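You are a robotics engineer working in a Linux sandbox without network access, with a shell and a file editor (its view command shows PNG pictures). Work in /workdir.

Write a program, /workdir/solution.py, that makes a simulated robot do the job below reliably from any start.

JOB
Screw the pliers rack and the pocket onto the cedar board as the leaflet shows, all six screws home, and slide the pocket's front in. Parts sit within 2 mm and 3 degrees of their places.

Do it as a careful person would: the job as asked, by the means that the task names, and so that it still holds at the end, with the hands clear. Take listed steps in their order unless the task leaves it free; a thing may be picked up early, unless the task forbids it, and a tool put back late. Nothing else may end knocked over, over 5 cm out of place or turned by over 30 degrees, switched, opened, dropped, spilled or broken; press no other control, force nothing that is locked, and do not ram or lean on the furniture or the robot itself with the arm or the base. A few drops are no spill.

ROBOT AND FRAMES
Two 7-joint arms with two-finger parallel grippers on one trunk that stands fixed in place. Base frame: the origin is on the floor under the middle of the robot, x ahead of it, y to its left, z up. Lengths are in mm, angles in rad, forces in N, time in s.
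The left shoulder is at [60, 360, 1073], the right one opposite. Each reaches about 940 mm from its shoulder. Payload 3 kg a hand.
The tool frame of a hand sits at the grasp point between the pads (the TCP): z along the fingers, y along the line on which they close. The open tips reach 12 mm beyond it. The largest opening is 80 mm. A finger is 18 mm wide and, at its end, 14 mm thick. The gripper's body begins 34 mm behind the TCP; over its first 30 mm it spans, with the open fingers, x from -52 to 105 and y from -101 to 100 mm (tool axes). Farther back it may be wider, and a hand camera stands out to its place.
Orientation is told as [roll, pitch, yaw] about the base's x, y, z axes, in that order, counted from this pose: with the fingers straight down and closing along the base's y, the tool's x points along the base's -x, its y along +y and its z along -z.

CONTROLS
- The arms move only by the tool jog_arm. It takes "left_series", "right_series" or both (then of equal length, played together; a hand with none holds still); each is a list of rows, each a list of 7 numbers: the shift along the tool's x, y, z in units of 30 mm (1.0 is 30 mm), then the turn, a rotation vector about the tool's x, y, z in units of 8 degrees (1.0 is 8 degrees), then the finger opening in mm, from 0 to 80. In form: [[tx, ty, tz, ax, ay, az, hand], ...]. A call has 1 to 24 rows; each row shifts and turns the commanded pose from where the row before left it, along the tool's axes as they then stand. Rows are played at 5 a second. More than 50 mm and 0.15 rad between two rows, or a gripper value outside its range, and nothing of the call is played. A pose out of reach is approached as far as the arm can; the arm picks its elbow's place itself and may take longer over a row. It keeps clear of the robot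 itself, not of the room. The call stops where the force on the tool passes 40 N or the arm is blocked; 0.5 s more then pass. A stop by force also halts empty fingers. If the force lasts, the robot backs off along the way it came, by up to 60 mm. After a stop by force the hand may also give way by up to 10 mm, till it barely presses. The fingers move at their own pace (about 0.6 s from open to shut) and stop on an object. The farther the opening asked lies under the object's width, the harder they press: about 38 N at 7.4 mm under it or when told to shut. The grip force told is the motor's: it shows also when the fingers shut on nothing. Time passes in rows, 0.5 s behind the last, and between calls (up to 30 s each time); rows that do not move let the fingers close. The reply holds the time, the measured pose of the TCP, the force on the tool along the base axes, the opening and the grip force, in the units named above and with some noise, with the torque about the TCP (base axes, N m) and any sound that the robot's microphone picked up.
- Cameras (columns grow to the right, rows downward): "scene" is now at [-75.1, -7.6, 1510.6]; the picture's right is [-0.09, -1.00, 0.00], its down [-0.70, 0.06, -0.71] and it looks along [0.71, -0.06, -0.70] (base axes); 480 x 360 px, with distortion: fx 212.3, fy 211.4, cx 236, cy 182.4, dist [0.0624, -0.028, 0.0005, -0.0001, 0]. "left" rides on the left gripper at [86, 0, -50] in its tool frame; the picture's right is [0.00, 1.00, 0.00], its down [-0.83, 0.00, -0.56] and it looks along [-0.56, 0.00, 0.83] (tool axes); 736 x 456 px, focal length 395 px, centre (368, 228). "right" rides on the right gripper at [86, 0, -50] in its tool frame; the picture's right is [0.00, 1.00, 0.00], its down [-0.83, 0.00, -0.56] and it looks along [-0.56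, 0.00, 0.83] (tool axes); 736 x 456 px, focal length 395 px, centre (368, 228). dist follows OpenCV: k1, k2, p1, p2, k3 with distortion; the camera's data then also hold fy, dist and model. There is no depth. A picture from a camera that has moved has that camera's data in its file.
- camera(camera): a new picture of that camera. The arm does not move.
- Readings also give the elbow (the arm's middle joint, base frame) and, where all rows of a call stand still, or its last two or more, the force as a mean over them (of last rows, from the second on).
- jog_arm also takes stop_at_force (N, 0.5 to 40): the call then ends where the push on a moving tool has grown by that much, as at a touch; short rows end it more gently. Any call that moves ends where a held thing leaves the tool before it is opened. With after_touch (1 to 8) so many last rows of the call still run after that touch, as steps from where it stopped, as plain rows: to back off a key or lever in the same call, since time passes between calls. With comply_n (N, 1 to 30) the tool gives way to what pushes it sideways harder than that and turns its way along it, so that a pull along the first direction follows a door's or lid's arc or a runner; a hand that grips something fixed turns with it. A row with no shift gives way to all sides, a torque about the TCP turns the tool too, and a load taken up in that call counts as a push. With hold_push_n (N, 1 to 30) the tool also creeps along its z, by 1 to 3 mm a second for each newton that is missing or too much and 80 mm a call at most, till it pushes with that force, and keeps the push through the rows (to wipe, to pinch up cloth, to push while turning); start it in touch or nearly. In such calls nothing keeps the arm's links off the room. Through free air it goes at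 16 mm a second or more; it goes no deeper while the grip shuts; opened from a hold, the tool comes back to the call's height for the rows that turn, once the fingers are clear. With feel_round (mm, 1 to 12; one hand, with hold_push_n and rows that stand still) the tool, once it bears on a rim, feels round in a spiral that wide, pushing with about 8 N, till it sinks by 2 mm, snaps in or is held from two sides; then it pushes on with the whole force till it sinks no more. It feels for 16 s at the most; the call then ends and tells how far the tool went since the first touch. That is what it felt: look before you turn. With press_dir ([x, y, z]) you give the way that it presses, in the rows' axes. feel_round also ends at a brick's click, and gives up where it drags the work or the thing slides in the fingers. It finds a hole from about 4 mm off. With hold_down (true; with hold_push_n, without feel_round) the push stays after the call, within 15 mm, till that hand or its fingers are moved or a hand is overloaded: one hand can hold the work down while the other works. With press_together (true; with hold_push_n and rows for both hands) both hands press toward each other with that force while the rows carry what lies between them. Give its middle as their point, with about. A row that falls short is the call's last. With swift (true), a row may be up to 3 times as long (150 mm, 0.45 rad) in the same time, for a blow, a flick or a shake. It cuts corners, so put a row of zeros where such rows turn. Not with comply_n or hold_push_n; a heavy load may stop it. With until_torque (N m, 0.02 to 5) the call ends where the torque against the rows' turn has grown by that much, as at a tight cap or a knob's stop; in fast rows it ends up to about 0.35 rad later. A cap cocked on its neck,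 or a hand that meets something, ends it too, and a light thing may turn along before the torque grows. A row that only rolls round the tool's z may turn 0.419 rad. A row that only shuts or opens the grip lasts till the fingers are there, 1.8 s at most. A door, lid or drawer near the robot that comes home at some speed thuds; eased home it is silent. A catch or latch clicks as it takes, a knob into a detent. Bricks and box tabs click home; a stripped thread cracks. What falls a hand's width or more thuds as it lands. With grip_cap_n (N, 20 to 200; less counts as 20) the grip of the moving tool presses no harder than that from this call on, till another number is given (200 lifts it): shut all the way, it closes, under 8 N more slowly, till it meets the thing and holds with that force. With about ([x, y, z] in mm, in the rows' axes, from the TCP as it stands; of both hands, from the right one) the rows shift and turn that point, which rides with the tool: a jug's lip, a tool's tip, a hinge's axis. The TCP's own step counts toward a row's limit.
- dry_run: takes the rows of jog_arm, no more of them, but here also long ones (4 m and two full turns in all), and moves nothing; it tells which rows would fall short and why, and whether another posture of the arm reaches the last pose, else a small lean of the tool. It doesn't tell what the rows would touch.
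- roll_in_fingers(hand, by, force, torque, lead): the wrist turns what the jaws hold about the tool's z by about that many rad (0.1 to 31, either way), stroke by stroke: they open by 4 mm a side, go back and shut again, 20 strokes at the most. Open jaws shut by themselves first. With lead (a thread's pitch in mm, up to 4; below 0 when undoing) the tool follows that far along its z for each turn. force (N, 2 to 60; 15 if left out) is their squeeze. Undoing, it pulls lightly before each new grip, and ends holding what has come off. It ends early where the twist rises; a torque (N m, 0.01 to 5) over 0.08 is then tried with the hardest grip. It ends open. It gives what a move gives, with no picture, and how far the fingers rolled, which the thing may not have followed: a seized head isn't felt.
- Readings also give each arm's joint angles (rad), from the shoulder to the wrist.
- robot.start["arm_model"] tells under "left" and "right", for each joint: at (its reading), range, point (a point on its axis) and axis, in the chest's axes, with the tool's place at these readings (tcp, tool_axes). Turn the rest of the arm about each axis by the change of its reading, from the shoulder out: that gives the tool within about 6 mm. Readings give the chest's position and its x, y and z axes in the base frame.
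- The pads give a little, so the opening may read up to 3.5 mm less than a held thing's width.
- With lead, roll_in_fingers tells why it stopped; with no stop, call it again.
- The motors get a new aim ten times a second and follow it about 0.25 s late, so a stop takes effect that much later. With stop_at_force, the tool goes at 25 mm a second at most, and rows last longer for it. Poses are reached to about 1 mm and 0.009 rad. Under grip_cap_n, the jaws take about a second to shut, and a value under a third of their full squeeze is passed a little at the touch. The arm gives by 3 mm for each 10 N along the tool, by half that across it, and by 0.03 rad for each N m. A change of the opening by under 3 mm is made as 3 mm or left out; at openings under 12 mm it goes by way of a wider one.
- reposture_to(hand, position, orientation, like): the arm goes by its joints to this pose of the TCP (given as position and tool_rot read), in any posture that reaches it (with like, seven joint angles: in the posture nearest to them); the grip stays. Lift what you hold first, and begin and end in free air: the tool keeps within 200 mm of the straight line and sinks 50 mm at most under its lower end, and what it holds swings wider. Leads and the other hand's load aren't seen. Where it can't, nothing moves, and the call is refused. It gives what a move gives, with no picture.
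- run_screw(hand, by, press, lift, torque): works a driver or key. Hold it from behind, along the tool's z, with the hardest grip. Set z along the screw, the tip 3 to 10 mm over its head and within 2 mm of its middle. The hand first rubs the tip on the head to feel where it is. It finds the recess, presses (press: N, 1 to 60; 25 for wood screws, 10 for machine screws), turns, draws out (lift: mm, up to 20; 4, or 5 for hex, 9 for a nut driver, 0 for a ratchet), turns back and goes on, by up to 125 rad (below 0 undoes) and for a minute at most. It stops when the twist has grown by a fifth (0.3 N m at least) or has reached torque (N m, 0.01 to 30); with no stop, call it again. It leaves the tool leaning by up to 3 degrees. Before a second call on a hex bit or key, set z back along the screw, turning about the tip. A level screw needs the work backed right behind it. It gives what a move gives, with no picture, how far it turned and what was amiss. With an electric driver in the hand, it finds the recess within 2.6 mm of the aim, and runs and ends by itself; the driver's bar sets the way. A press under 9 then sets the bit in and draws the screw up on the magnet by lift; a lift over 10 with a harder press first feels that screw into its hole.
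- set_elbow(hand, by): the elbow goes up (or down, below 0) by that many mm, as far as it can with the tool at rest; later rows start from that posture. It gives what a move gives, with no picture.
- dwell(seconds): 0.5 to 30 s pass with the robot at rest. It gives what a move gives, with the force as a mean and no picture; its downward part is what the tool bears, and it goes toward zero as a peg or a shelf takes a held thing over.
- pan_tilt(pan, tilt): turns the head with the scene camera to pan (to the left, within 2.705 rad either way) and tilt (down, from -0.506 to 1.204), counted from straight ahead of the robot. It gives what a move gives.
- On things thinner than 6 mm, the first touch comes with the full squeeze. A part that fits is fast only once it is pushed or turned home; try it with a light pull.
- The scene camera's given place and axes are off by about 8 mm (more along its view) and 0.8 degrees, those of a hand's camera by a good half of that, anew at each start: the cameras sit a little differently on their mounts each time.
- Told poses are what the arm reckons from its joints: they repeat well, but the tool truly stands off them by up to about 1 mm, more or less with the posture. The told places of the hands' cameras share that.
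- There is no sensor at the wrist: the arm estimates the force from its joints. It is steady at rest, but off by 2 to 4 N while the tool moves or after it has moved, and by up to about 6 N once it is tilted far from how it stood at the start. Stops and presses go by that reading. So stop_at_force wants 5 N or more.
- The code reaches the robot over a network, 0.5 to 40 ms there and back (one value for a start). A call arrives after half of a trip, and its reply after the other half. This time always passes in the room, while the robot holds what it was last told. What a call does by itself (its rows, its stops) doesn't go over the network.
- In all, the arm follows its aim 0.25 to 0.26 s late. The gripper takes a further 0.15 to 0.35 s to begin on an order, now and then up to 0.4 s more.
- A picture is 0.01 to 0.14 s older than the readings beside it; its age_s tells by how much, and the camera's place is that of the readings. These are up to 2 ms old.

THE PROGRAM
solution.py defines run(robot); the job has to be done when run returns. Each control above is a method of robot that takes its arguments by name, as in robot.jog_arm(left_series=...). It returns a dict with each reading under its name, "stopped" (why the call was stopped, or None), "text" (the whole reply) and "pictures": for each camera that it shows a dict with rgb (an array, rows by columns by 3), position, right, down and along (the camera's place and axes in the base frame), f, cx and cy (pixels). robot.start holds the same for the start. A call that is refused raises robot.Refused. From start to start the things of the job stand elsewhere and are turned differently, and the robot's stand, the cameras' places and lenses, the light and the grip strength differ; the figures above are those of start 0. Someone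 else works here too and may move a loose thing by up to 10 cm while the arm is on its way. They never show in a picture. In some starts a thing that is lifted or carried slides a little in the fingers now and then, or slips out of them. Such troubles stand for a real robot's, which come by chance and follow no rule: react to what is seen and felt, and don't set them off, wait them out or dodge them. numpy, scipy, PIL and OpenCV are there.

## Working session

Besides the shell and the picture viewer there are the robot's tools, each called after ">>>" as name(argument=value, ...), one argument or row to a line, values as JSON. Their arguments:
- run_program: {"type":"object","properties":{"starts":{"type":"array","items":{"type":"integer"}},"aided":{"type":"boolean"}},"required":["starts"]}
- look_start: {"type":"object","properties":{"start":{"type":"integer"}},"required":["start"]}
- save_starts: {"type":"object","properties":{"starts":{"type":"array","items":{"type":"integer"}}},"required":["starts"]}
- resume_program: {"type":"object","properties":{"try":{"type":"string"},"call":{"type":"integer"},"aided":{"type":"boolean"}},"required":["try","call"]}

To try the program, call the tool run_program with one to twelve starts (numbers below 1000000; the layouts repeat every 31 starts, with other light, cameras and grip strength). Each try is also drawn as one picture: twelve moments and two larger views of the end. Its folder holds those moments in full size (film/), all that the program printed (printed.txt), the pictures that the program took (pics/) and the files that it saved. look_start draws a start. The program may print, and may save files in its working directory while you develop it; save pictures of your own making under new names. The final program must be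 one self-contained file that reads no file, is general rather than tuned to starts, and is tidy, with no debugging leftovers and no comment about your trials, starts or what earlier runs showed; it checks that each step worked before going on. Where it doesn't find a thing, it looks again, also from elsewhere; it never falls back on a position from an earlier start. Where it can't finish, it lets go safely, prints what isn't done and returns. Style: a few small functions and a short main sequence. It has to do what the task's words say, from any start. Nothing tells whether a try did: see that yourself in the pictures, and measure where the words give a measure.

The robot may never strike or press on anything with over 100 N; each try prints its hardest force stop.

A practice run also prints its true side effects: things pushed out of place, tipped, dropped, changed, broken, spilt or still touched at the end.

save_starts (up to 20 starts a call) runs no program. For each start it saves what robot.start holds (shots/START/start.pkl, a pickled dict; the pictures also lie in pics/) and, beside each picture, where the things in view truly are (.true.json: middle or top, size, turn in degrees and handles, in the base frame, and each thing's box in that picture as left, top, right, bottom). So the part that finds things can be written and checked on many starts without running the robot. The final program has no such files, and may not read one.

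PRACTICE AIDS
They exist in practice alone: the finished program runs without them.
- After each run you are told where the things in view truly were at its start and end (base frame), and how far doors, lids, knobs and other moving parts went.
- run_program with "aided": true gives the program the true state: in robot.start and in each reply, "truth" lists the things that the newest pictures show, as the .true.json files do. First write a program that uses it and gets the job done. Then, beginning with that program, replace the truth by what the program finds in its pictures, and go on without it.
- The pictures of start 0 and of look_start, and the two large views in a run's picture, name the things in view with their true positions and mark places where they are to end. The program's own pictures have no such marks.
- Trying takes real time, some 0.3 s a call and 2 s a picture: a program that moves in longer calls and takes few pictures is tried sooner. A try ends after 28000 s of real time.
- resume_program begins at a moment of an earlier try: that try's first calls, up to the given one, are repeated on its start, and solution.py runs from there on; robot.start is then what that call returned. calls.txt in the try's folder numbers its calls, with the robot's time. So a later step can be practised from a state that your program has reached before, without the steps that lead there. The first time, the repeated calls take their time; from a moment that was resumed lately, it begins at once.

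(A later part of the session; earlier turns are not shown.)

```bash
cd /workdir; cat dev/p1.py
```

```text
"""Builds the holder board of the leaflet: pliers rack, pocket and the pocket's front.

Poses are 4x4 matrices in the base frame (mm, rad). A part's frame lies in the middle of its
underside with x along its length; the board's x runs from the rack to the pocket.
"""
import itertools

import cv2
import numpy as np
from numpy.linalg import inv, norm
from scipy.optimize import least_squares
from scipy.spatial import ConvexHull
from scipy.spatial.transform import Rotation

TABLE = 740.0
DRIVER_GRIP = 196.0
QUARTER = np.pi / 2
UP = np.array([0.0, 0.0, 1.0])
DOWN = np.diag([-1.0, 1.0, -1.0, 1.0])


class Setback(Exception):
    """A step has not worked."""


def require(condition, complaint):
    if not condition:
        raise Setback(complaint)


# ---------------------------------------------------------------- poses

def frame(x=0.0, y=0.0, z=0.0, yaw=0.0, pitch=0.0, roll=0.0):
    pose = np.eye(4)
    pose[:3, :3] = Rotation.from_euler('xyz', [roll, pitch, yaw]).as_matrix()
    pose[:3, 3] = x, y, z
    return pose


def hand_at(point, yaw=0.0, tilt=0.0):
    """Tool pose with the fingers down, turned by yaw and leaning forward by tilt."""
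    return frame(*point, yaw, -tilt) @ DOWN


def apply(pose, points):
    return np.asarray(points, float) @ pose[:3, :3].T + pose[:3, 3]


def raised(pose, height):
    return frame(z=height) @ pose


def yaw_of(pose):
    return np.arctan2(-pose[0, 1], pose[1, 1])


def wrap(angle):
    return (angle + np.pi) % (2 * np.pi) - np.pi


def apart(a, b):
    """Distance and angle between two poses."""
    return norm(a[:3, 3] - b[:3, 3]), Rotation.from_matrix(a[:3, :3].T @ b[:3, :3]).magnitude()


# ---------------------------------------------------------------- shapes of the things

def box(length, width, top, x=0.0, y=0.0, bottom=0.0):
    return np.array([[x - length / 2, y - width / 2, bottom], [x + length / 2, y + width / 2, top]])


def corners(solid):
    return np.array(list(itertools.product(*solid.T)))


def outline(solid):
    return [(a, b) for a, b in itertools.combinations(corners(solid), 2) if (a != b).sum() == 1]


def circle(x, z, radius):
    points = [(x + radius * np.cos(a), radius * np.sin(a), z) for a in np.linspace(0, 2 * np.pi, 17)]
    return list(zip(points, points[1:]))


class Shape:
    """A thing's edges as points with directions, the boxes it fills, and the tint of its upper face."""

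    def __init__(self, name, solids, lines, tint=None, spacing=3.0, face=None, mark=None):
        self.name, self.solids, self.tint, self.mark = name, solids, tint, mark
        self.bounds = np.array([np.min(solids, axis=(0, 1)), np.max(solids, axis=(0, 1))])
        self.size, self.pivot = self.bounds[1] - self.bounds[0], self.bounds.mean(0)
        self.face = self.bounds[1, 2] if face is None else face
        points, directions = [], []
        for a, b in np.array(lines, float):
            count = max(1, int(norm(b - a) / spacing))
            points += [a + (b - a) * (i + 0.5) / count for i in range(count)]
            directions += [(b - a) / norm(b - a)] * count
        self.points, self.directions = np.array(points), np.array(directions)


def plain_shape(name, solid, tint, holes=()):
    rims = [line for x in holes for line in circle(x, solid[1, 2], 4.2)]
    return Shape(name, [solid], outline(solid) + rims, tint, mark=Shape(name, [solid], rims) if holes else None)


def board_shape():
    recesses = [box(33, 73, 19, x, bottom=16) for x in (-145, -5)]
    recesses += [box(27, 57, 19, x, bottom=16) for x in (66, 146)]
    solids = [box(360, 140, 16)]
    for low, high in recesses:
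        x, width = (low[0] + high[0]) / 2, high[0] - low[0]
        solids += [box(width + 8, 4, 19, x, y) for y in (low[1] - 2, high[1] + 2)]
        solids += [box(4, 2 * high[1], 19, side) for side in (low[0] - 2, high[0] + 2)]
    solids += [box(360, 30, 19, y=y) for y in (-55, 55)] + [box(16, 140, 19, x) for x in (-172, 172)]
    lines = [line for solid in [box(360, 140, 19)] + recesses for line in outline(solid)]
    return Shape('board', solids, lines, REDWOOD, spacing=4.0)


def block_shape():
    """The groove runs along the side toward -y."""
    body, groove = box(56, 26, 20), box(56, 6.3, 15.8, y=-9.85, bottom=9.2)
    solids = [box(56, 26, 9.2), box(56, 26, 20, bottom=15.8), box(56, 19.7, 20, y=3.15)]
    notch = [(a, b) for a, b in outline(groove) if a[1] > -12 or a[2] == b[2]]
    lips = Shape('groove', [body], [((-24, -13, z), (24, -13, z)) for z in (9.2, 15.8)])
    return Shape('grooved block', solids, outline(body) + notch + circle(0, 20, 4.2), REDWOOD, 2.0, mark=lips)


def front_shape():
    plate, lip = box(56, 65, 5, x=-5), box(10, 65, 20, x=28)
    return Shape('pocket front', [plate, lip], outline(plate) + outline(lip), PALE, face=5)


def driver_shape():
    """The electric driver from its tip up: the outline that the holding hand sees, the red bar toward -x."""
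    lines = [((-16.5, y, 120), (-16.5, y, 214)) for y in (-20.65, 20.65)] + [((-20.3, -14, 114.45), (-20.3, 14, 114.45))]
    lines += [((-31, y, 106), (-20, y, 106)) for y in (-4, 4)] + [((-31, -2.5, 98.15), (-31, 2.5, 98.15))] * 7
    driver = Shape('driver', [box(38, 38, 220, bottom=114), box(16, 8, 106, x=-22.5, bottom=98.5)], lines, spacing=2.0)
    driver.pivot = np.array([0, 0, DRIVER_GRIP])
    return driver


# Tints against the table's colour, as logarithms: red over green, green over blue, and red alone.
REDWOOD, WALNUT, PALE, TAN = (0.53, 0.27, 0.75), (0.57, 0.04, 0.15), (0.23, -0.04, 0.85), (0.39, 0.15, 0.65)
STEEL, ORANGE = (0.23, -0.13, 0.5), (0.96, 1.0, 0.5)

BOARD, BLOCK, FRONT, DRIVER = board_shape(), block_shape(), front_shape(), driver_shape()
SPACER = plain_shape('spacer', box(72, 32, 20), WALNUT, holes=[20])
BAR = plain_shape('pliers bar', box(186, 24, 14), PALE, holes=[-70, 70])
STAND = plain_shape('screw stand', box(90, 60, 28), TAN)
HOLDER = plain_shape('tool block', box(190, 70, 70), TAN, holes=[-42, 42])
HEAD = Shape('screw', [box(5, 5, 0, bottom=-1)], circle(0, 0, 4.0), STEEL)
PILOTS = np.array([[-145, 20, 16], [-5, 20, 16], [66, 0, 16], [146, 0, 16]], float)
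NOWHERE = frame(-5000)


class Thing:
    """A thing of the job. It rides on its carrier (the board, a hand) if it has one."""

    def __init__(self, shape, pose=NOWHERE):
        self.shape, self.screwed = shape, []
        self.lose()
        self.put(pose)

    def put(self, pose, carrier=None):
        self.carrier, self.local = carrier, pose if carrier is None else inv(carrier.pose) @ pose

    def lose(self):
        """Forgets where it is and which way round it lies."""
        self.put(NOWHERE)
        self.known = self.shape not in (SPACER, BLOCK)

    @property
    def pose(self):
        return self.local if self.carrier is None else self.carrier.pose @ self.local

    @property
    def middle(self):
        return apply(self.pose, self.shape.bounds.mean(0))

    @property
    def points(self):
        return apply(self.pose, self.shape.points)

    def distance(self, points):
        """How far these points lie outside its footprint (below 0 inside)."""
        low, high = self.shape.bounds[:, :2]
        local = apply(inv(self.pose), points)[..., :2]
        beyond = np.maximum(low - local, local - high)
        return norm(beyond.clip(0), axis=-1) + beyond.max(-1).clip(None, 0)

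    def gap(self, other):
        return min(self.distance(other.points).min(), other.distance(self.points).min())


# ---------------------------------------------------------------- pictures

def nominal_mount():
    mount, lean = np.eye(4), np.arctan2(0.5613, 0.8277)
    mount[:3] = [[0, -np.cos(lean), -np.sin(lean), 86], [1, 0, 0, 0], [0, -np.sin(lean), np.cos(lean), -50]]
    return mount


def told_tool(picture):
    """The tool pose that goes with the camera place told in a picture."""
    camera = frame(*picture['position'])
    camera[:3, :3] = Rotation.from_matrix(np.column_stack([picture[k] for k in ('right', 'down', 'along')])).as_matrix()
    return camera @ inv(nominal_mount())


def table_colour(picture):
    """The colour of the green table top in a picture that shows much of it."""
    rgb = cv2.blur(np.asarray(picture['rgb'], np.float32), (5, 5)) + 6
    redness = np.log(rgb[..., 0] / rgb[..., 1])
    return np.median(rgb[redness < np.percentile(redness, 10) + 0.06], axis=0)


class View:
    """A picture of a hand's camera. The fingers and the known things hide parts of it."""

    def __init__(self, picture, arm, things):
        self.arm, self.tool, self.things, self.focal = arm, arm.pose, things, picture['f']
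        self.centre = np.array([picture['cx'], picture['cy']]) - 0.5
        self.image = cv2.GaussianBlur(np.asarray(picture['rgb'], np.float32), (0, 0), 0.7)
        self.fingers = [box(24, 34, 14, y=side * (arm.opening / 2 + 15), bottom=-40) for side in (-1, 1)]

    @property
    def camera(self):
        return self.tool @ self.arm.mount

    def project(self, points):
        local = apply(inv(self.camera), points)
        return self.centre + self.focal * local[..., :2] / np.maximum(local[..., 2:], 1.0)

    def on_plane(self, pixels, height):
        """The points at that height which these pixels show."""
        flat = (np.asarray(pixels, float) - self.centre) / self.focal
        rays = np.concatenate([flat, np.ones_like(flat[..., :1])], -1) @ self.camera[:3, :3].T
        return self.camera[:3, 3] + rays * (height - self.camera[2, 3]) / np.minimum(rays[..., 2:], -0.05)

    def sample(self, pixels):
        pixels = pixels.astype(np.float32)
        return cv2.remap(self.image, pixels[..., 0], pixels[..., 1], cv2.INTER_LINEAR, borderMode=cv2.BORDER_REPLICATE)

    def likeness(self, points, tint):
        """How well the colours at a grid of points agree with a tint (0 to 1)."""
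        rgb = self.sample(self.project(points))
        logs = np.log((rgb + 6) / self.arm.table_colour)
        misfit = np.dstack([-np.diff(logs), logs[..., 0]]) - tint
        overexposed = (rgb[..., [0, 1, 0]] > 240) & (misfit < 0)
        return np.exp(-((misfit / np.where(overexposed, 3, 1) / [0.14, 0.18, 0.6]) ** 2).sum(-1))

    def pieces(self, thing):
        """The thing and what is mounted on it: their poses in its frame and their shapes."""
        return [(np.eye(4), thing.shape)] + [(part.local, part.shape) for part in self.things if part.carrier is thing]

    def shows(self, points, thing=None, place=None):
        """Which points lie in the picture with nothing in front of them, with that thing taken to be at place."""
        pixels = self.project(points)
        seen = np.all((pixels > 4) & (pixels < np.array(self.image.shape[1::-1]) - 5), axis=-1)
        others = [(other.pose, other.shape.solids) for other in self.things
                  if thing is None or thing not in (other, other.carrier)]
        own = [(place @ local, shape.solids) for local, shape in self.pieces(thing)] if thing else []
        for pose, solids in [(self.tool, self.fingers), *others, *own]:
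            eye = apply(inv(pose), self.camera[:3, 3])
            rays = apply(inv(pose), points) - eye + 1e-9
            for low, high in solids:
                a, b = (low + 0.2 - eye) / rays, (high - 0.2 - eye) / rays
                seen &= np.minimum(a, b).max(-1).clip(0) > np.minimum(np.maximum(a, b).min(-1), 1)
        return seen


def grid(pose, half, step):
    """Points of the plane z = 0 of pose, in rows along its x."""
    x, y = np.meshgrid(*[step * np.arange(-(h // step), h // step + 1) for h in np.broadcast_to(half, 2)], indexing='ij')
    return apply(pose, np.dstack([x, y, 0 * x]))


def edge_profiles(view, thing, pose, free, reach, mark=None):
    """For each visible edge point: the contrast along its normal, and how a change of pose shifts it."""
    shape, pieces = thing.shape, [(np.eye(4), mark)] if mark else view.pieces(thing)
    points = np.vstack([apply(local, piece.points) for local, piece in pieces])
    directions = np.vstack([piece.directions @ local[:3, :3].T for local, piece in pieces])
    seen = view.shows(apply(pose, points), thing, pose)
    require(seen.sum() >= 10, f'the {shape.name} is not in view')
    points = points[seen]
    pixels = view.project(apply(pose, points))
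    along = view.project(apply(pose, points + 0.5 * directions[seen])) - pixels
    normals = along[:, ::-1] * [-1, 1] / (norm(along, axis=1, keepdims=True) + 1e-9)
    units = {name: 1.0 if name in 'xyz' else 2 / shape.size.max() for name in free}
    pivot = frame(*shape.pivot)

    def changed(change):
        return pose @ pivot @ frame(**{n: c * units[n] for n, c in zip(free, change)}) @ inv(pivot)

    shifts = np.stack([((view.project(apply(changed(0.1 * e), points)) - pixels) * normals).sum(1) / 0.1
                       for e in np.eye(len(free))], axis=1)
    span = int(2 * min(np.abs(shifts).sum(1).max() * reach, 150)) + 10
    line = pixels[:, None] + normals[:, None] * (np.arange(-span, span + 1) / 2)[:, None]
    colour = sum(view.sample(line + side * normals[:, None, ::-1] * [-1, 1]) for side in (-1, 0, 1)) / 3
    slope = norm(colour[:, 2:] - colour[:, :-2], axis=2)
    return slope / (norm(colour[:, span], axis=1, keepdims=True) + 60), shifts, changed


def search_pose(view, thing, pose, free, reach):
    """The pose, within reach (mm), at which the most edges of the thing meet contrast."""
    contrast, shifts, changed = edge_profiles(view, thing, pose, free, reach)
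    count = int(np.clip(reach * np.abs(shifts).max() / 1.5, 3, 12))
    width = max(1.0, reach * np.abs(shifts).max() / count)
    merit = cv2.dilate(contrast / (contrast + 0.04), np.ones((1, 2 * int(width / 1.5) + 1)))
    merit = cv2.GaussianBlur(merit, (0, 1), width)
    changes = np.array(list(itertools.product(np.linspace(-reach, reach, 2 * count + 1), repeat=len(free))), np.float32)
    some = np.arange(0, len(shifts), 1 + len(shifts) // 220)
    columns = (2 * changes @ shifts[some].T.astype(np.float32) + merit.shape[1] / 2).astype(np.int32)
    return changed(changes[merit[some, columns.clip(0, merit.shape[1] - 1)].sum(1).argmax()])


def refine_pose(view, thing, pose, free, window):
    """One least-squares step onto the nearest edges; also gives the share of edge points that met one."""
    contrast, shifts, changed = edge_profiles(view, thing, pose, free, 0)
    offsets = (np.arange(contrast.shape[1]) - contrast.shape[1] // 2) / 2
    left, mid, right = contrast[:, :-2], contrast[:, 1:-1], contrast[:, 2:]
    peaks = (mid >= left) & (mid > right) & (np.abs(offsets[1:-1]) <= window)
    best = (mid * peaks / (1 + (offsets[1:-1] / window) ** 2)).argmax(1)
    left, mid, right, peaks = (a[np.arange(len(best)), best] for a in (left, mid, right, peaks))
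    gaps = offsets[1:-1][best] + peaks * (right - left) / 4 / (2 * mid - left - right + 1e-9)
    trust, change = peaks * mid / (mid + 0.04), np.zeros(len(free))
    for _ in range(6):
        weights = trust / (1 + ((gaps - shifts @ change) / (window / 3)) ** 2)
        change = np.linalg.solve((shifts.T * weights) @ shifts + 0.3 * np.eye(len(free)), shifts.T @ (weights * gaps))
    return changed(change), np.mean(peaks & (mid > 0.018) & (np.abs(gaps - shifts @ change) < 1.0))


FLAT = ('x', 'y', 'yaw')
ANYHOW = ('x', 'y', 'z', 'yaw', 'pitch', 'roll')


def fit(view, thing, reach=4.0, free=FLAT, fine=None, start=None):
    """Lays the thing's edges onto the picture. Gives the pose and the match (0 to 1)."""
    pose = thing.pose if start is None else start
    try:
        while reach > 1.0:
            pose = search_pose(view, thing, pose, free, reach)
            reach /= 3.5
        for window in (3.0, 2.0, 1.5):
            pose, match = refine_pose(view, thing, pose, fine or free, window)
    except Setback:
        return pose, 0.0
    return pose, match


def tint_match(view, thing, pose):
    """How well the visible upper face of the thing, at that pose, has its tint."""
    shape = thing.shape
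    points = grid(pose @ frame(z=shape.face), 0.4 * shape.size[:2], shape.size[1] / 8)
    seen = view.shows(points, thing, pose)
    return view.likeness(points, shape.tint)[seen].mean() if seen.any() else 0.0


def confirm(view, thing, reach=6.0):
    """Corrects the thing's pose by the view; False if the view does not show it there."""
    if thing.shape is BOARD:
        pose, match = fit(view, thing, reach, fine=('z', *FLAT), start=raised(thing.pose, TABLE - thing.pose[2, 3]))
    else:
        pose, match = fit(view, thing, reach)
    tint = tint_match(view, thing, pose)
    log('confirm', thing.shape.name, desc(pose)[:4], np.round([*apart(pose, thing.pose), match, tint], 2))
    if match < 0.45 or match + tint < 0.9:
        return False
    thing.put(pose, thing.carrier)
    return True


def expect(view, thing, reach=6.0):
    """As confirm, but a thing that is not there counts as lost."""
    if not confirm(view, thing, reach):
        thing.lose()
        raise Setback(f'the {thing.shape.name} is not where it was seen')


def mark_contrast(view, thing, pose):
    """How clearly the part's hole or groove shows where that pose would have it."""
    try:
        contrast = edge_profiles(view, thing, pose, FLAT, 0, thing.shape.mark)[0]
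    except Setback:
        return 0.0
    middle = contrast.shape[1] // 2
    return contrast[:, middle - 3:middle + 4].max(1).mean()


def patches(view, shape, table):
    """Poses on the table at which a patch has the shape's tint and size, the best first."""
    step = max(2.5, shape.size[1] / 12)
    points = grid(frame(760, view.tool[1, 3], TABLE + shape.face), (260, 480), step)
    likeness = view.likeness(points, shape.tint) * view.shows(points) * (table.margin(points) > -20)
    spread = grid(np.eye(4), norm(shape.size[:2]) / 2 + 5 * step, step)
    yaws, scores = np.linspace(-np.pi, 0, 36, endpoint=False), []
    for yaw in yaws:
        distance = Thing(shape, frame(yaw=yaw)).distance(spread) / step
        inside, around = (0.5 - distance).clip(0, 1), (distance > 1) & (distance < 4)
        scores.append(cv2.filter2D(likeness, -1, inside / inside.sum() - around / around.sum(),
                                   borderType=cv2.BORDER_CONSTANT))
    score, turn = np.max(scores, axis=0), np.argmax(scores, axis=0)
    peaks = np.argwhere((score > 0.25) & (score == cv2.dilate(score, np.ones((11, 11)))))
    return [(score[i, j], frame(*points[i, j, :2], TABLE, yaws[turn[i, j]]))
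            for i, j in sorted(peaks, key=lambda peak: -score[tuple(peak)])[:4]]


def sightings(view, thing, table):
    """Poses at which the view shows such a thing on the table, each with its merit."""
    found = []
    for score, pose in patches(view, thing.shape, table):
        turns = range(4) if thing.shape is FRONT else (0, 2)
        pose, match = max((fit(view, thing, 10, start=pose @ frame(yaw=QUARTER * k)) for k in turns), key=lambda f: f[1])
        if match > 0.45 and tint_match(view, thing, pose) > 0.3:
            found.append((score + match, pose))
    return found


class Table:
    """The part of the table top that has been seen."""

    def __init__(self):
        self.seen, self.edges = np.empty((0, 2)), None

    def extend(self, view):
        points = grid(frame(750, 0, TABLE), (350, 800), 8)
        green = (view.likeness(points, (0, 0, -0.1)) > 0.35) & view.shows(points)
        green = cv2.morphologyEx(green.astype(np.uint8), cv2.MORPH_OPEN, np.ones((4, 4)))
        _, labels, stats, _ = cv2.connectedComponentsWithStats(green)
        require(len(stats) > 1, 'the table is not in view')
        hull = ConvexHull(np.vstack([self.seen, points[labels == 1 + stats[1:, cv2.CC_STAT_AREA].argmax(), :2]]))
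        self.seen, self.edges = hull.points[hull.vertices], hull.equations

    def margin(self, points):
        """How far these points lie inside its edges."""
        return -(np.asarray(points)[..., :2] @ self.edges[:, :2].T + self.edges[:, 2]).max(-1)


def pilot_pixel(view, guess):
    """Where the picture shows a pilot hole, a dark dot near that point; None if there is none."""
    points = grid(frame(*guess), 7, 0.2)
    if not view.shows(points[::70, ::70] + 4 * UP).all():
        return None
    red = view.sample(view.project(points))[..., 0]
    smooth = cv2.GaussianBlur(np.log(red + 10), (0, 0), 5)
    xx, yy, xy = (cv2.Sobel(smooth, -1, *order)[14:-14, 14:-14] for order in ((2, 0), (0, 2), (1, 1)))
    hollow = (xx + yy) / 2 - np.hypot((xx - yy) / 2, xy)
    if hollow.max() < 0.006:
        return None
    i, j = np.unravel_index(hollow.argmax(), hollow.shape)
    patch, places = red[i:i + 29, j:j + 29], points[i:i + 29, j:j + 29]
    weights = (0.85 * np.median(patch) - patch).clip(1e-6) * (norm(places - places[14, 14], axis=-1) < 2.8)
    return view.project(np.average(places.reshape(-1, 3), axis=0, weights=weights.ravel()))
```

```bash
cd /workdir; cat dev/p2.py dev/p3.py
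```

```text
# ---------------------------------------------------------------- arms

class Arm:
    """An arm with its gripper and hand camera."""

    def __init__(self, robot, side):
        self.robot, self.side, self.sign = robot, side, 1 if side == 'left' else -1
        self.shoulder = np.array([60.0, 360.0 * self.sign, 1073.0])
        self.rest = hand_at((560, 450 * self.sign, 1080))
        self.grip, self.mount, self.calibrated = 80.0, nominal_mount(), False
        self.note(robot.start)
        picture = robot.start['pictures'][side]
        self.camera_shift = frame(*(self.pose - told_tool(picture))[:3, 3])
        self.table_colour = table_colour(picture)

    def note(self, reply):
        roll, pitch, yaw = reply[f'{self.side}_tool_rot']
        self.pose = frame(*reply[f'{self.side}_position'], yaw, pitch, roll) @ DOWN
        self.opening, self.force, self.torque = (reply[f'{self.side}_{key}'] for key in ('opening', 'wrist_force', 'torque'))
        return reply

    @property
    def height(self):
        return self.pose[2, 3]

    def bearing(self, point):
        return np.arctan2(*(point[:2] - self.shoulder[:2])[::-1])

    def twist(self, pose):
        """The hand's yaw against the arm's direction, as the wrist has to wind it."""
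        middle = -0.79 * self.sign
        return middle + wrap(yaw_of(pose) - self.bearing(pose[:3, 3]) - middle)

    def slack(self, pose):
        """How far (mm) the pose lies within the arm's reach."""
        wrist = apply(pose, [0, 0, -207]) - self.shoulder
        wound = abs(self.twist(pose) + 0.79 * self.sign)
        return min(715 - np.hypot(norm(wrist[:2]) - 88, wrist[2]), 200 * (2.7 - wound))

    def way(self, start, goal, count):
        """Poses from start to goal, the wrist turning the way round that it can."""
        ends = [[*pose[:3, 3], self.twist(pose) + self.bearing(pose[:3, 3]),
                 *Rotation.from_matrix((pose @ DOWN)[:3, :3]).as_euler('xyz')[1::-1]] for pose in (start, goal)]
        return [frame(*numbers) @ DOWN for numbers in np.linspace(*ends, count + 1)[1:]]

    def steps(self, start, goal, pace):
        angle = sum(apart(a, b)[1] for a, b in itertools.pairwise([start, *self.way(start, goal, 4)]))
        return 1 + int(max(apart(start, goal)[0] / pace, angle / min(0.13, pace / 100)))

    def rows(self, poses):
        changes = [inv(a) @ b for a, b in itertools.pairwise([self.pose, *poses])]
        return [[*(change[:3, 3] / 30).tolist(), *(Rotation.from_matrix(change[:3, :3]).as_rotvec(True) / 8).tolist(),
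                 float(self.grip)] for change in changes]

    def jog(self, rows, **options):
        """Plays rows; gives why they were stopped, if they were."""
        for first in range(0, len(rows), 24):
            reply = self.note(self.robot.jog_arm(**{f'{self.side}_series': rows[first:first + 24]}, **options))
            if reply['stopped']:
                return reply['stopped']
        return None

    def probe(self, *goals, pace=40.0, **options):
        """Goes through these poses, pace mm a row, and comes to rest; gives why it was stopped, if it was."""
        poses = [self.pose]
        for goal in goals:
            poses += self.way(poses[-1], goal, self.steps(poses[-1], goal, pace))
        return self.jog(self.rows(poses[1:] + poses[-1:]), **options)

    def move(self, *goals, **options):
        require(not self.probe(*goals, **options), f'the {self.side} hand has met something')

    def travel(self, goal, height):
        """Goes to a pose at no less than that height on the way."""
        over = [raised(pose, max(0, height - pose[2, 3])) for pose in (self.pose, goal)]
        self.move(*over, goal)
        if apart(self.pose, goal)[0] > 3:
            self.move(goal)
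        require(apart(self.pose, goal)[0] < 6, f'the {self.side} hand does not get to its place')

    def settle(self, goal, points, within):
        """Comes to a pose until these points (tool frame) lie that near their places, seen from above."""
        aim = goal
        for _ in range(10):
            self.move(raised(aim, 5), aim, pace=12)
            if norm((apply(self.pose, points) - apply(goal, points))[:, :2], axis=1).max() < within:
                break
            aim, within = self.way(goal, self.pose, 3)[0], within + 0.03

        self.grip = opening
        self.jog(self.rows([self.pose] * (3 + int(abs(opening - self.opening) / 25))))

    def press(self, force, rows=3, **options):
        """Pushes straight down with that force."""
        down = (-self.pose[2, :3]).tolist()
        return self.jog(self.rows([self.pose] * rows), hold_push_n=force, press_dir=down, **options)

    def look(self, things):
        picture = self.robot.camera(camera=self.side)['pictures'][self.side]
        self.pose = self.camera_shift @ told_tool(picture)
        return View(picture, self, things)

    def sight(self, target, distance, yaw, tilt=0.0):
        """A pose in reach from which the camera looks at target."""
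        for more, lean in itertools.product((0, 50, 100, 200), np.arange(tilt, tilt + 0.5, 0.05)):
            pose = hand_at((0, 0, 0), yaw, lean)
            pose[:3, 3] = target - apply(pose @ self.mount, [0, 0, distance + more])
            if self.slack(pose) > 8 and pose[2, 3] > TABLE + 75:
                return pose
        raise Setback(f'the {self.side} camera cannot be brought to look there')


# ---------------------------------------------------------------- finding the things

PARTS = [BAR, FRONT, SPACER, SPACER, BLOCK, BLOCK]
OUTLOOKS = [(500, 220, 1100), (540, 340, 1060), (560, 140, 1080), (420, 260, 1140)]


class Bench:
    """The robot's two arms and what is known of the table and the things on it."""

    def __init__(self, robot):
        self.robot, self.table, self.outlooks = robot, Table(), itertools.cycle(OUTLOOKS)
        self.arms = self.left, self.right = Arm(robot, 'left'), Arm(robot, 'right')
        self.things = [Thing(shape) for shape in (BOARD, HOLDER, STAND, *PARTS)]
        self.board, self.holder, self.stand = self.things[:3]
        self.screw_on_bit = False

    def all(self, shape):
        return [thing for thing in self.things if thing.shape is shape]

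    def loose(self):
        return [thing for thing in self.things if thing.shape in PARTS and thing.carrier is None]

    def held(self, arm):
        return next((thing for thing in self.things if thing.carrier is arm), None)

    def use(self, arm):
        """Gets the other arm out of this one's way."""
        other = self.left if arm is self.right else self.right
        if apart(other.pose, other.rest)[0] > 10:
            other.travel(other.rest, other.height if other.height > TABLE + 260 else TABLE + 130)
        return arm

    def lost(self):
        return [thing for thing in self.things if thing.local is NOWHERE]

    def part_at(self, *places):
        """The part that is mounted at one of these places of the board, if there is one."""
        return next((part for part in self.things for place in places
                     if part.carrier is self.board and apart(part.local, place)[0] < 5), None)


def move_both(bench, ways, pace=40.0, **options):
    """Takes both hands through their poses in step."""
    poses = [[arm.pose] for arm in bench.arms]
    for goals in zip(*ways):
        count = max(arm.steps(way[-1], goal, pace) for arm, way, goal in zip(bench.arms, poses, goals))
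        for arm, way, goal in zip(bench.arms, poses, goals):
            way += arm.way(way[-1], goal, count)
    series = {f'{arm.side}_series': arm.rows(way[1:] + way[-1:]) for arm, way in zip(bench.arms, poses)}
    for first in range(0, len(poses[0]), 24):
        reply = bench.robot.jog_arm(**{name: rows[first:first + 24] for name, rows in series.items()}, **options)
        for arm in bench.arms:
            arm.note(reply)
        require(not reply['stopped'], f'the hands were stopped: {reply["stopped"]}')


def find_lost(bench, views):
    """Gives the lost things the places where these views show them."""
    for shape in dict.fromkeys(thing.shape for thing in bench.lost()):
        lost = [thing for thing in bench.lost() if thing.shape is shape]
        found = [sighting for view in views for sighting in sightings(view, lost[0], bench.table)]
        for _, pose in sorted(found, key=lambda sighting: -sighting[0]):
            if lost and all(Thing(shape, pose).gap(other) > -6 for other in bench.things if other.carrier is None):
                lost.pop().put(pose)
                log('found', shape.name, desc(pose)[:4], round(_, 2))


def survey(bench):
    """Checks the places of the known things and finds the others, from one outlook after another."""
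    unchecked = [thing for thing in bench.things if thing.carrier is None and thing not in bench.lost()]
    for x, y, z in itertools.islice(bench.outlooks, len(OUTLOOKS)):
        move_both(bench, [[hand_at((x, y * arm.sign, z))] for arm in bench.arms])
        views = [arm.look(bench.things) for arm in bench.arms]
        for view in views:
            bench.table.extend(view)
        while unchecked:
            thing = unchecked.pop(0)
            if not any(confirm(view, thing) for view in sorted(views, key=lambda v: apart(v.tool, thing.pose))):
                thing.lose()
        find_lost(bench, views)
        if not bench.lost():
            return
    raise Setback('not found: ' + ', '.join(thing.shape.name for thing in bench.lost()))


def calibrate(bench, arm):
    """Works out how the hand's camera sits on its mount, from several looks at the pilot holes."""
    board, arm.mount = bench.board, nominal_mount()
    bench.use(arm)
    target = apply(board.pose, [-55 if arm is bench.left else 50, 10, 16])
    ahead, dots = (arm.bearing(target) + yaw_of(board.pose) + QUARTER) / 2, []
    for turn, distance, tilt in [(0, 340, -0.3), (0.8, 270, 0), (0, 270, 0.25), (-0.8, 270, 0), (0, 210, -0.2)]:
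        arm.travel(arm.sight(target, distance, ahead + turn, tilt), 0)
        view = arm.look(bench.things)
        pose, match = fit(view, board, 14, fine=ANYHOW)
        pixels = [pilot_pixel(view, point) for point in apply(pose, PILOTS)] if match > 0.4 else []
        dots += [(view, hole, pixel) for hole, pixel in zip(PILOTS, pixels) if pixel is not None]
    require(len(dots) >= 10, 'the pilot holes of the board are not seen')
    start = board.pose

    def misses(numbers):
        arm.mount = nominal_mount() @ frame(*numbers[:3], *numbers[3:6] / 200)
        board.put(start @ frame(*numbers[6:9], numbers[9] / 200))
        seen = [(view.on_plane(pixel, board.pose[2, 3] + hole[2]) - apply(board.pose, hole))[:2]
                for view, hole, pixel in dots]
        return np.concatenate([*seen, 0.02 * numbers[:6], 0.2 * numbers[8:9]])

    result = least_squares(misses, least_squares(misses, np.zeros(10), loss='soft_l1').x, loss='cauchy', f_scale=0.25)
    log('calib', arm.side, len(dots), result.x.round(2), np.percentile(np.abs(result.fun[:-7]), [50, 90, 100]).round(2))
    require(np.percentile(np.abs(misses(result.x)), 80) < 0.5, f'the looks of the {arm.side} camera do not agree')
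    board.put(raised(board.pose, TABLE - board.pose[2, 3]))
    arm.calibrated = True


def inspect(bench, part):
    """Looks at a spacer or block from both sides to tell which way round it lies."""
    arm, views = bench.use(bench.left), []
    along = wrap(2 * (yaw_of(part.pose) - arm.bearing(part.middle))) / 2 + arm.bearing(part.middle)
    for turn in (-0.7, 0.7) if part.shape is BLOCK else (0,):
        arm.travel(arm.sight(part.middle, 190, along + turn, 0.15 if turn else -0.2), TABLE + 90)
        views.append(arm.look(bench.things))
        expect(views[-1], part, 12)
    poses = [part.pose, part.pose @ frame(yaw=np.pi)]
    marks = [max(mark_contrast(view, part, pose) for view in views) for pose in poses]
    log('marks', part.shape.name, np.round(marks, 3))
    require(max(marks) > 1.5 * min(marks), f'it is not clear which way round a {part.shape.name} lies')
    part.put(poses[np.argmax(marks)])
    part.known = True
```

```bash
cd /workdir; cat dev/p4.py
```

```text
# ---------------------------------------------------------------- handling the parts

CARRY = TABLE + 95


def grips(shape, tilt):
    """Ways to hold a part: the tool's pose in the part's frame, and the width between the pads."""
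    near = frame(-20 if tilt else 0, 0, 4 * tilt) @ hand_at((0, 0, 0), 0, tilt)
    if shape is FRONT:
        return [(frame(28, 0, 19.5, yaw) @ near, 10) for yaw in (QUARTER, -QUARTER)] + \
               [(hand_at((28, 0, 18), yaw, tilt), 65) for yaw in (0, np.pi)]
    return [(frame(0, 0, min(18, shape.size[2] + 1), yaw) @ near, shape.size[1]) for yaw in (0, np.pi)]


def finger_room(bench, part, hand, width):
    """The free room beside the part where the fingers of that hand pose go."""
    pads = apply(hand, [(x, side * width / 2, 6) for x in (-10, 0, 10) for side in (-1, 1)])
    higher = [thing for thing in bench.things if thing is not part and thing.points[:, 2].max() > hand[2, 3] - 13.5]
    return min(thing.distance(pads).min() for thing in higher)


def choose_grip(bench, part, goals=None):
    """The handiest upright grip for taking the part to one of the goals; with none, a leaning one will do."""
    arm, options = bench.left, []
    for tilt in [0] if goals else np.arange(0, 0.56, 0.05):
        for (grip, width), goal in itertools.product(grips(part.shape, tilt), goals or [part.pose]):
            hands = [part.pose @ grip, goal @ grip]
            room = finger_room(bench, part, hands[0], width)
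            if min(map(arm.slack, hands)) > 0 and room > 19:
                cost = 5 * tilt + sum(abs(arm.twist(hand)) for hand in hands) + (room < 24) + (width > 60)
                options.append((cost, grip, width, goal))
    return min(options, key=lambda option: option[0])[1:] if options else None


def check_hold(bench, arm, view):
    """Measures whether and how the part has slid in the fingers."""
    part = bench.held(arm)
    require(arm.opening > part.width - 4, f'the {part.shape.name} has slipped out of the fingers')
    still = fit(view, part, 0, ('y',) if part.width > 10 else ('x',))[1]
    pose, match = fit(view, part, 6, ('x', 'z', 'pitch') if part.width > 10 else ('y', 'z', 'roll'), ANYHOW)
    log('hold', part.shape.name, desc(inv(part.pose) @ pose), round(still, 2), round(match, 2))
    require(max(still, match) > 0.4, f'the {part.shape.name} is not seen in the fingers')
    if match > still + 0.1:
        part.put(pose, arm)


def grasp(bench, arm, part, grip, width):
    """Comes down on a part from just above, grips it and measures how it lies in the fingers."""
    hand = part.pose @ grip
    arm.settle(raised(hand, 25), [(20, 0, 0), (-20, 0, 0)], 0.8)
    arm.move(raised(hand, 6), pace=8)
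    arm.move(hand, pace=2, stop_at_force=15)
    arm.set_grip(0)
    require(abs(arm.opening - width + 0.5) < 3, f'the fingers have not closed on the {part.shape.name}')
    pose, match = fit(arm.look(bench.things), part, 2.5)
    log('grasp', desc(inv(part.pose) @ pose), desc(inv(arm.pose @ inv(grip)) @ pose), round(match, 2))
    part.put(pose if match > 0.5 else arm.pose @ inv(grip), arm)
    part.width = width


def pick(bench, arm, part, grip, width):
    """Takes a part after a last look at it, and lifts it."""
    arm.grip = min(80.0, width + 2 * np.clip(finger_room(bench, part, part.pose @ grip, width) - 18, 3.5, 12))
    arm.travel(raised(part.pose @ grip, 45), CARRY)
    expect(arm.look(bench.things), part, 8)
    grasp(bench, arm, part, grip, width)
    arm.move(raised(arm.pose, 40), pace=10)
    require(arm.opening > width - 4, f'the {part.shape.name} has slipped out of the fingers')


def let_go(bench, arm, carrier=None):
    """Opens the fingers a little and lifts the hand off its part."""
    part = bench.held(arm)
    part.put(part.pose, carrier)
    arm.set_grip(min(80.0, part.width + 9))
    arm.move(raised(arm.pose, 50), pace=15)


def lower(bench, arm, goal):
    """Sets the held part down at goal with a light push; gives how far above it the part has stayed."""
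    part = bench.held(arm)
    hand = goal @ inv(part.local)
    arm.move(raised(hand, 0.5), pace=2)
    arm.press(7)
    return arm.height - hand[2, 3]


def free_spot(bench, arm, lane):
    """The nearest pose on the table where the held part lies clear of everything and is easy to take again."""
    part = bench.held(arm)
    others = [thing for thing in bench.things if thing.carrier is None] + list(lane)
    turns = (0, -0.8, -QUARTER) if part.shape is BAR else (0 if arm is bench.left else QUARTER,)
    spots = [frame(x, y, TABLE, turn + yaw_of(part.pose) - yaw_of(arm.pose))
             for x in range(540, 860, 20) for y in range(-100, 700, 20) for turn in turns]
    for room in (36, 26, 20):
        for spot in sorted(spots, key=lambda spot: apart(spot, part.pose)[0]):
            parked = Thing(part.shape, spot)
            if (bench.left.slack(hand_at(parked.middle)) > 2 * room - 32 and arm.slack(spot @ inv(part.local)) > 8
                    and bench.table.margin(parked.points).min() > room - 12
                    and all(parked.gap(other) > room for other in others)):
                return spot
    raise Setback(f'there is no free spot for the {part.shape.name}')


def put_down(bench, arm, lane=()):
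    """Lays the held part on a free spot that is well within reach and off the board's lane."""
    part, spot = bench.held(arm), free_spot(bench, bench.use(arm), lane)
    log('put down', part.shape.name, desc(spot))
    arm.travel(raised(spot @ inv(part.local), 40), CARRY)
    check_hold(bench, arm, arm.look(bench.things))
    arm.move(raised(spot @ inv(part.local), 6), pace=10)
    require(abs(lower(bench, arm, spot)) < 6, f'the {part.shape.name} has not come down on the table')
    let_go(bench, arm)
    part.put(spot)


def park(bench, part, lane=()):
    choice = choose_grip(bench, part)
    require(choice, f'the {part.shape.name} cannot be reached')
    pick(bench, bench.use(bench.left), part, *choice[:2])
    put_down(bench, bench.left, lane)


def offset(part, place):
    """How far the part's corners lie from that pose: sideways, and up or down."""
    points = corners(part.shape.bounds)
    gaps = apply(part.pose, points) - apply(place, points)
    return norm(gaps[:, :2], axis=1).max(), np.abs(gaps[:, 2]).max()


def fetch(bench, shape, goal):
    """Takes the handiest loose part of that shape. Gives it, its grip, and the turn by which it may differ from goal."""
    parts = [part for part in bench.loose() if part.shape is shape]
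    for part in parts:
        if not part.known:
            inspect(bench, part)
    goals = [goal, goal @ frame(yaw=np.pi)] if shape is BAR else [goal]
    part = min(parts, key=lambda part: round(abs(wrap(yaw_of(part.pose) - yaw_of(goal))) / np.pi) * 1000
               + norm(part.middle - goal[:3, 3]))
    if not choose_grip(bench, part, goals):
        park(bench, part)
    choice = choose_grip(bench, part, goals)
    require(choice, f'the {shape.name} cannot be taken to its place')
    pick(bench, bench.use(bench.left), part, *choice[:2])
    return part, choice[0], inv(goal) @ choice[2]


def seat(bench, part, place):
    """Sets the held part on its place and lets go; gives how far it is then seen to lie from it."""
    arm, board = bench.left, bench.board
    goal = board.pose @ place
    arm.settle(raised(goal @ inv(part.local), 6), apply(part.local, corners(part.shape.bounds)[::2]), 0.35)
    proud = lower(bench, arm, goal)
    log('proud', round(proud, 2), offset(part, goal))
    if proud > 1.8 and part.shape in (SPACER, BLOCK):
        arm.press(10, feel_round=2.5)
        log('felt', offset(part, goal))
    let_go(bench, arm)
    view = arm.look(bench.things)
    expect(view, board)
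    pose, match = fit(view, part, 6, fine=ANYHOW, start=board.pose @ place)
    require(match > 0.45, f'the {part.shape.name} is not seen on the board')
    part.put(pose)
    log('mounted', part.shape.name, desc(inv(board.pose @ place) @ pose), np.round([*offset(part, board.pose @ place), match], 2))
    return offset(part, board.pose @ place)


def mount(bench, shape, place):
    """Sets a part on its place, which is told in the board's frame, and corrects it till it sits there."""
    arm, board = bench.left, bench.board
    part, grip, turn = fetch(bench, shape, board.pose @ place)
    place = place @ turn
    arm.travel(frame(-10, 30, 40) @ board.pose @ place @ inv(part.local), CARRY + 15)
    view = arm.look(bench.things)
    check_hold(bench, arm, view)
    expect(view, board)
    for allowed in (0.9, 1.1, 1.3, 1.5):
        aside, above = seat(bench, part, place)
        if aside < (4 if shape is FRONT else allowed) and above < 1.7:
            part.put(board.pose @ place, board)
            return
        grasp(bench, arm, part, grip, part.width)
        arm.move(raised(arm.pose, 8), pace=4)
    raise Setback(f'the {shape.name} does not sit in its place')


# ---------------------------------------------------------------- bringing the board within reach

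DRIVER_TILT, TIP_CARRY = 0.3, TABLE + 103


def board_slack(bench, pose):
    """How well both hands reach all their work on a board at that pose."""
    block = hand_at(apply(pose, (146, 0, 34)), yaw_of(pose) + QUARTER)
    screw = apply(pose, (-145, 20, TIP_CARRY + DRIVER_GRIP - TABLE))
    entry = hand_at(apply(pose, (106, 100, 45)), yaw_of(pose) + np.pi)
    right = bench.right
    return min(bench.left.slack(block), right.slack(hand_at(screw, right.bearing(screw), DRIVER_TILT)), right.slack(entry))


def lane_of(start, goal, bend):
    """The board on its way to goal; bend makes it go more sideways first."""
    turn, shift = wrap(yaw_of(goal) - yaw_of(start)), goal[:3, 3] - start[:3, 3]
    shares = np.linspace(0, 1, 11)
    return [Thing(BOARD, frame(*start[:3, 3] + shift * [t - bend * t * (1 - t), t + bend * t * (1 - t), 0],
                               yaw_of(start) + t * turn)) for t in shares]


def in_the_way(thing, lane, room):
    gaps = [thing.gap(board) for board in lane]
    return gaps[-1] < room or min(gaps) < min(room, gaps[0] - 2)


def plan_lane(bench):
    """The board's way to where both hands reach it, past the stand and the tool block."""
    start, fixed = bench.board.pose, [bench.stand, bench.holder]
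    goals = [frame(x, y, TABLE, np.radians(yaw)) for x in range(640, 720, 10) for y in range(-10, 90, 10)
             for yaw in range(-102, -77, 4)]
    rated = [(min(board_slack(bench, goal), 18) - 0.03 * apart(start, goal)[0] - 5 * apart(start, goal)[1], goal)
             for goal in goals if board_slack(bench, goal) > 2
             and bench.table.margin(apply(goal, corners(BOARD.bounds))).min() > 0]
    for (_, goal), bend in itertools.product(sorted(rated, key=lambda rating: -rating[0]), (0, 0.5, 1)):
        lane = lane_of(start, goal, bend)
        if not any(in_the_way(thing, lane, 16) for thing in fixed):
            return lane
    raise Setback('there is no room for the board within reach of both hands')


def drag(bench, lane):
    """Draws the board along the lane with a fingertip of each hand pressed on it."""
    for tilt in np.arange(0, 0.5, 0.05):
        touches = [hand_at((x, -54, 31), QUARTER, tilt) for x in (-150, 112)]
        if all(arm.slack(raised(lane[0].pose @ touch, 20)) > 4 for arm, touch in zip(bench.arms, touches)):
            break
    for arm in bench.arms:
        arm.grip = 0.0
    for height, pace in [(150, 40), (20, 25), (2, 5)]:
        move_both(bench, [[raised(lane[0].pose @ touch, height)] for touch in touches], pace)
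    move_both(bench, [[arm.pose] * 3 for arm in bench.arms], hold_push_n=10)
    board, pressed = bench.board, [inv(lane[0].pose) @ arm.pose for arm in bench.arms]
    move_both(bench, [[step.pose @ touch for step in lane[1:]] for touch in pressed], 15, hold_push_n=10)
    board.put(lane[-1].pose)
    move_both(bench, [[raised(arm.pose, 120)] for arm in bench.arms])


def see_board(bench):
    arm, board = bench.use(bench.left), bench.board
    arm.travel(arm.sight(board.middle, 330, yaw_of(board.pose) + QUARTER), CARRY + 40)
    expect(arm.look(bench.things), board, 16)


def bring_board(bench):
    """Clears a lane and draws the board to where both hands reach all of it."""
    board = bench.board
    lane = plan_lane(bench)
    log('lane', desc(lane[0].pose), desc(lane[-1].pose), board_slack(bench, lane[-1].pose))
    for part in sorted(bench.loose(), key=lambda part: part.middle[0]):
        if in_the_way(part, lane, 26):
            park(bench, part, lane)
    see_board(bench)
    require(apart(board.pose, lane[0].pose)[0] < 8, 'the board has been moved')
    drag(bench, lane)
    see_board(bench)
    require(board_slack(bench, board.pose) > 0, 'the board has not come within reach')
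```

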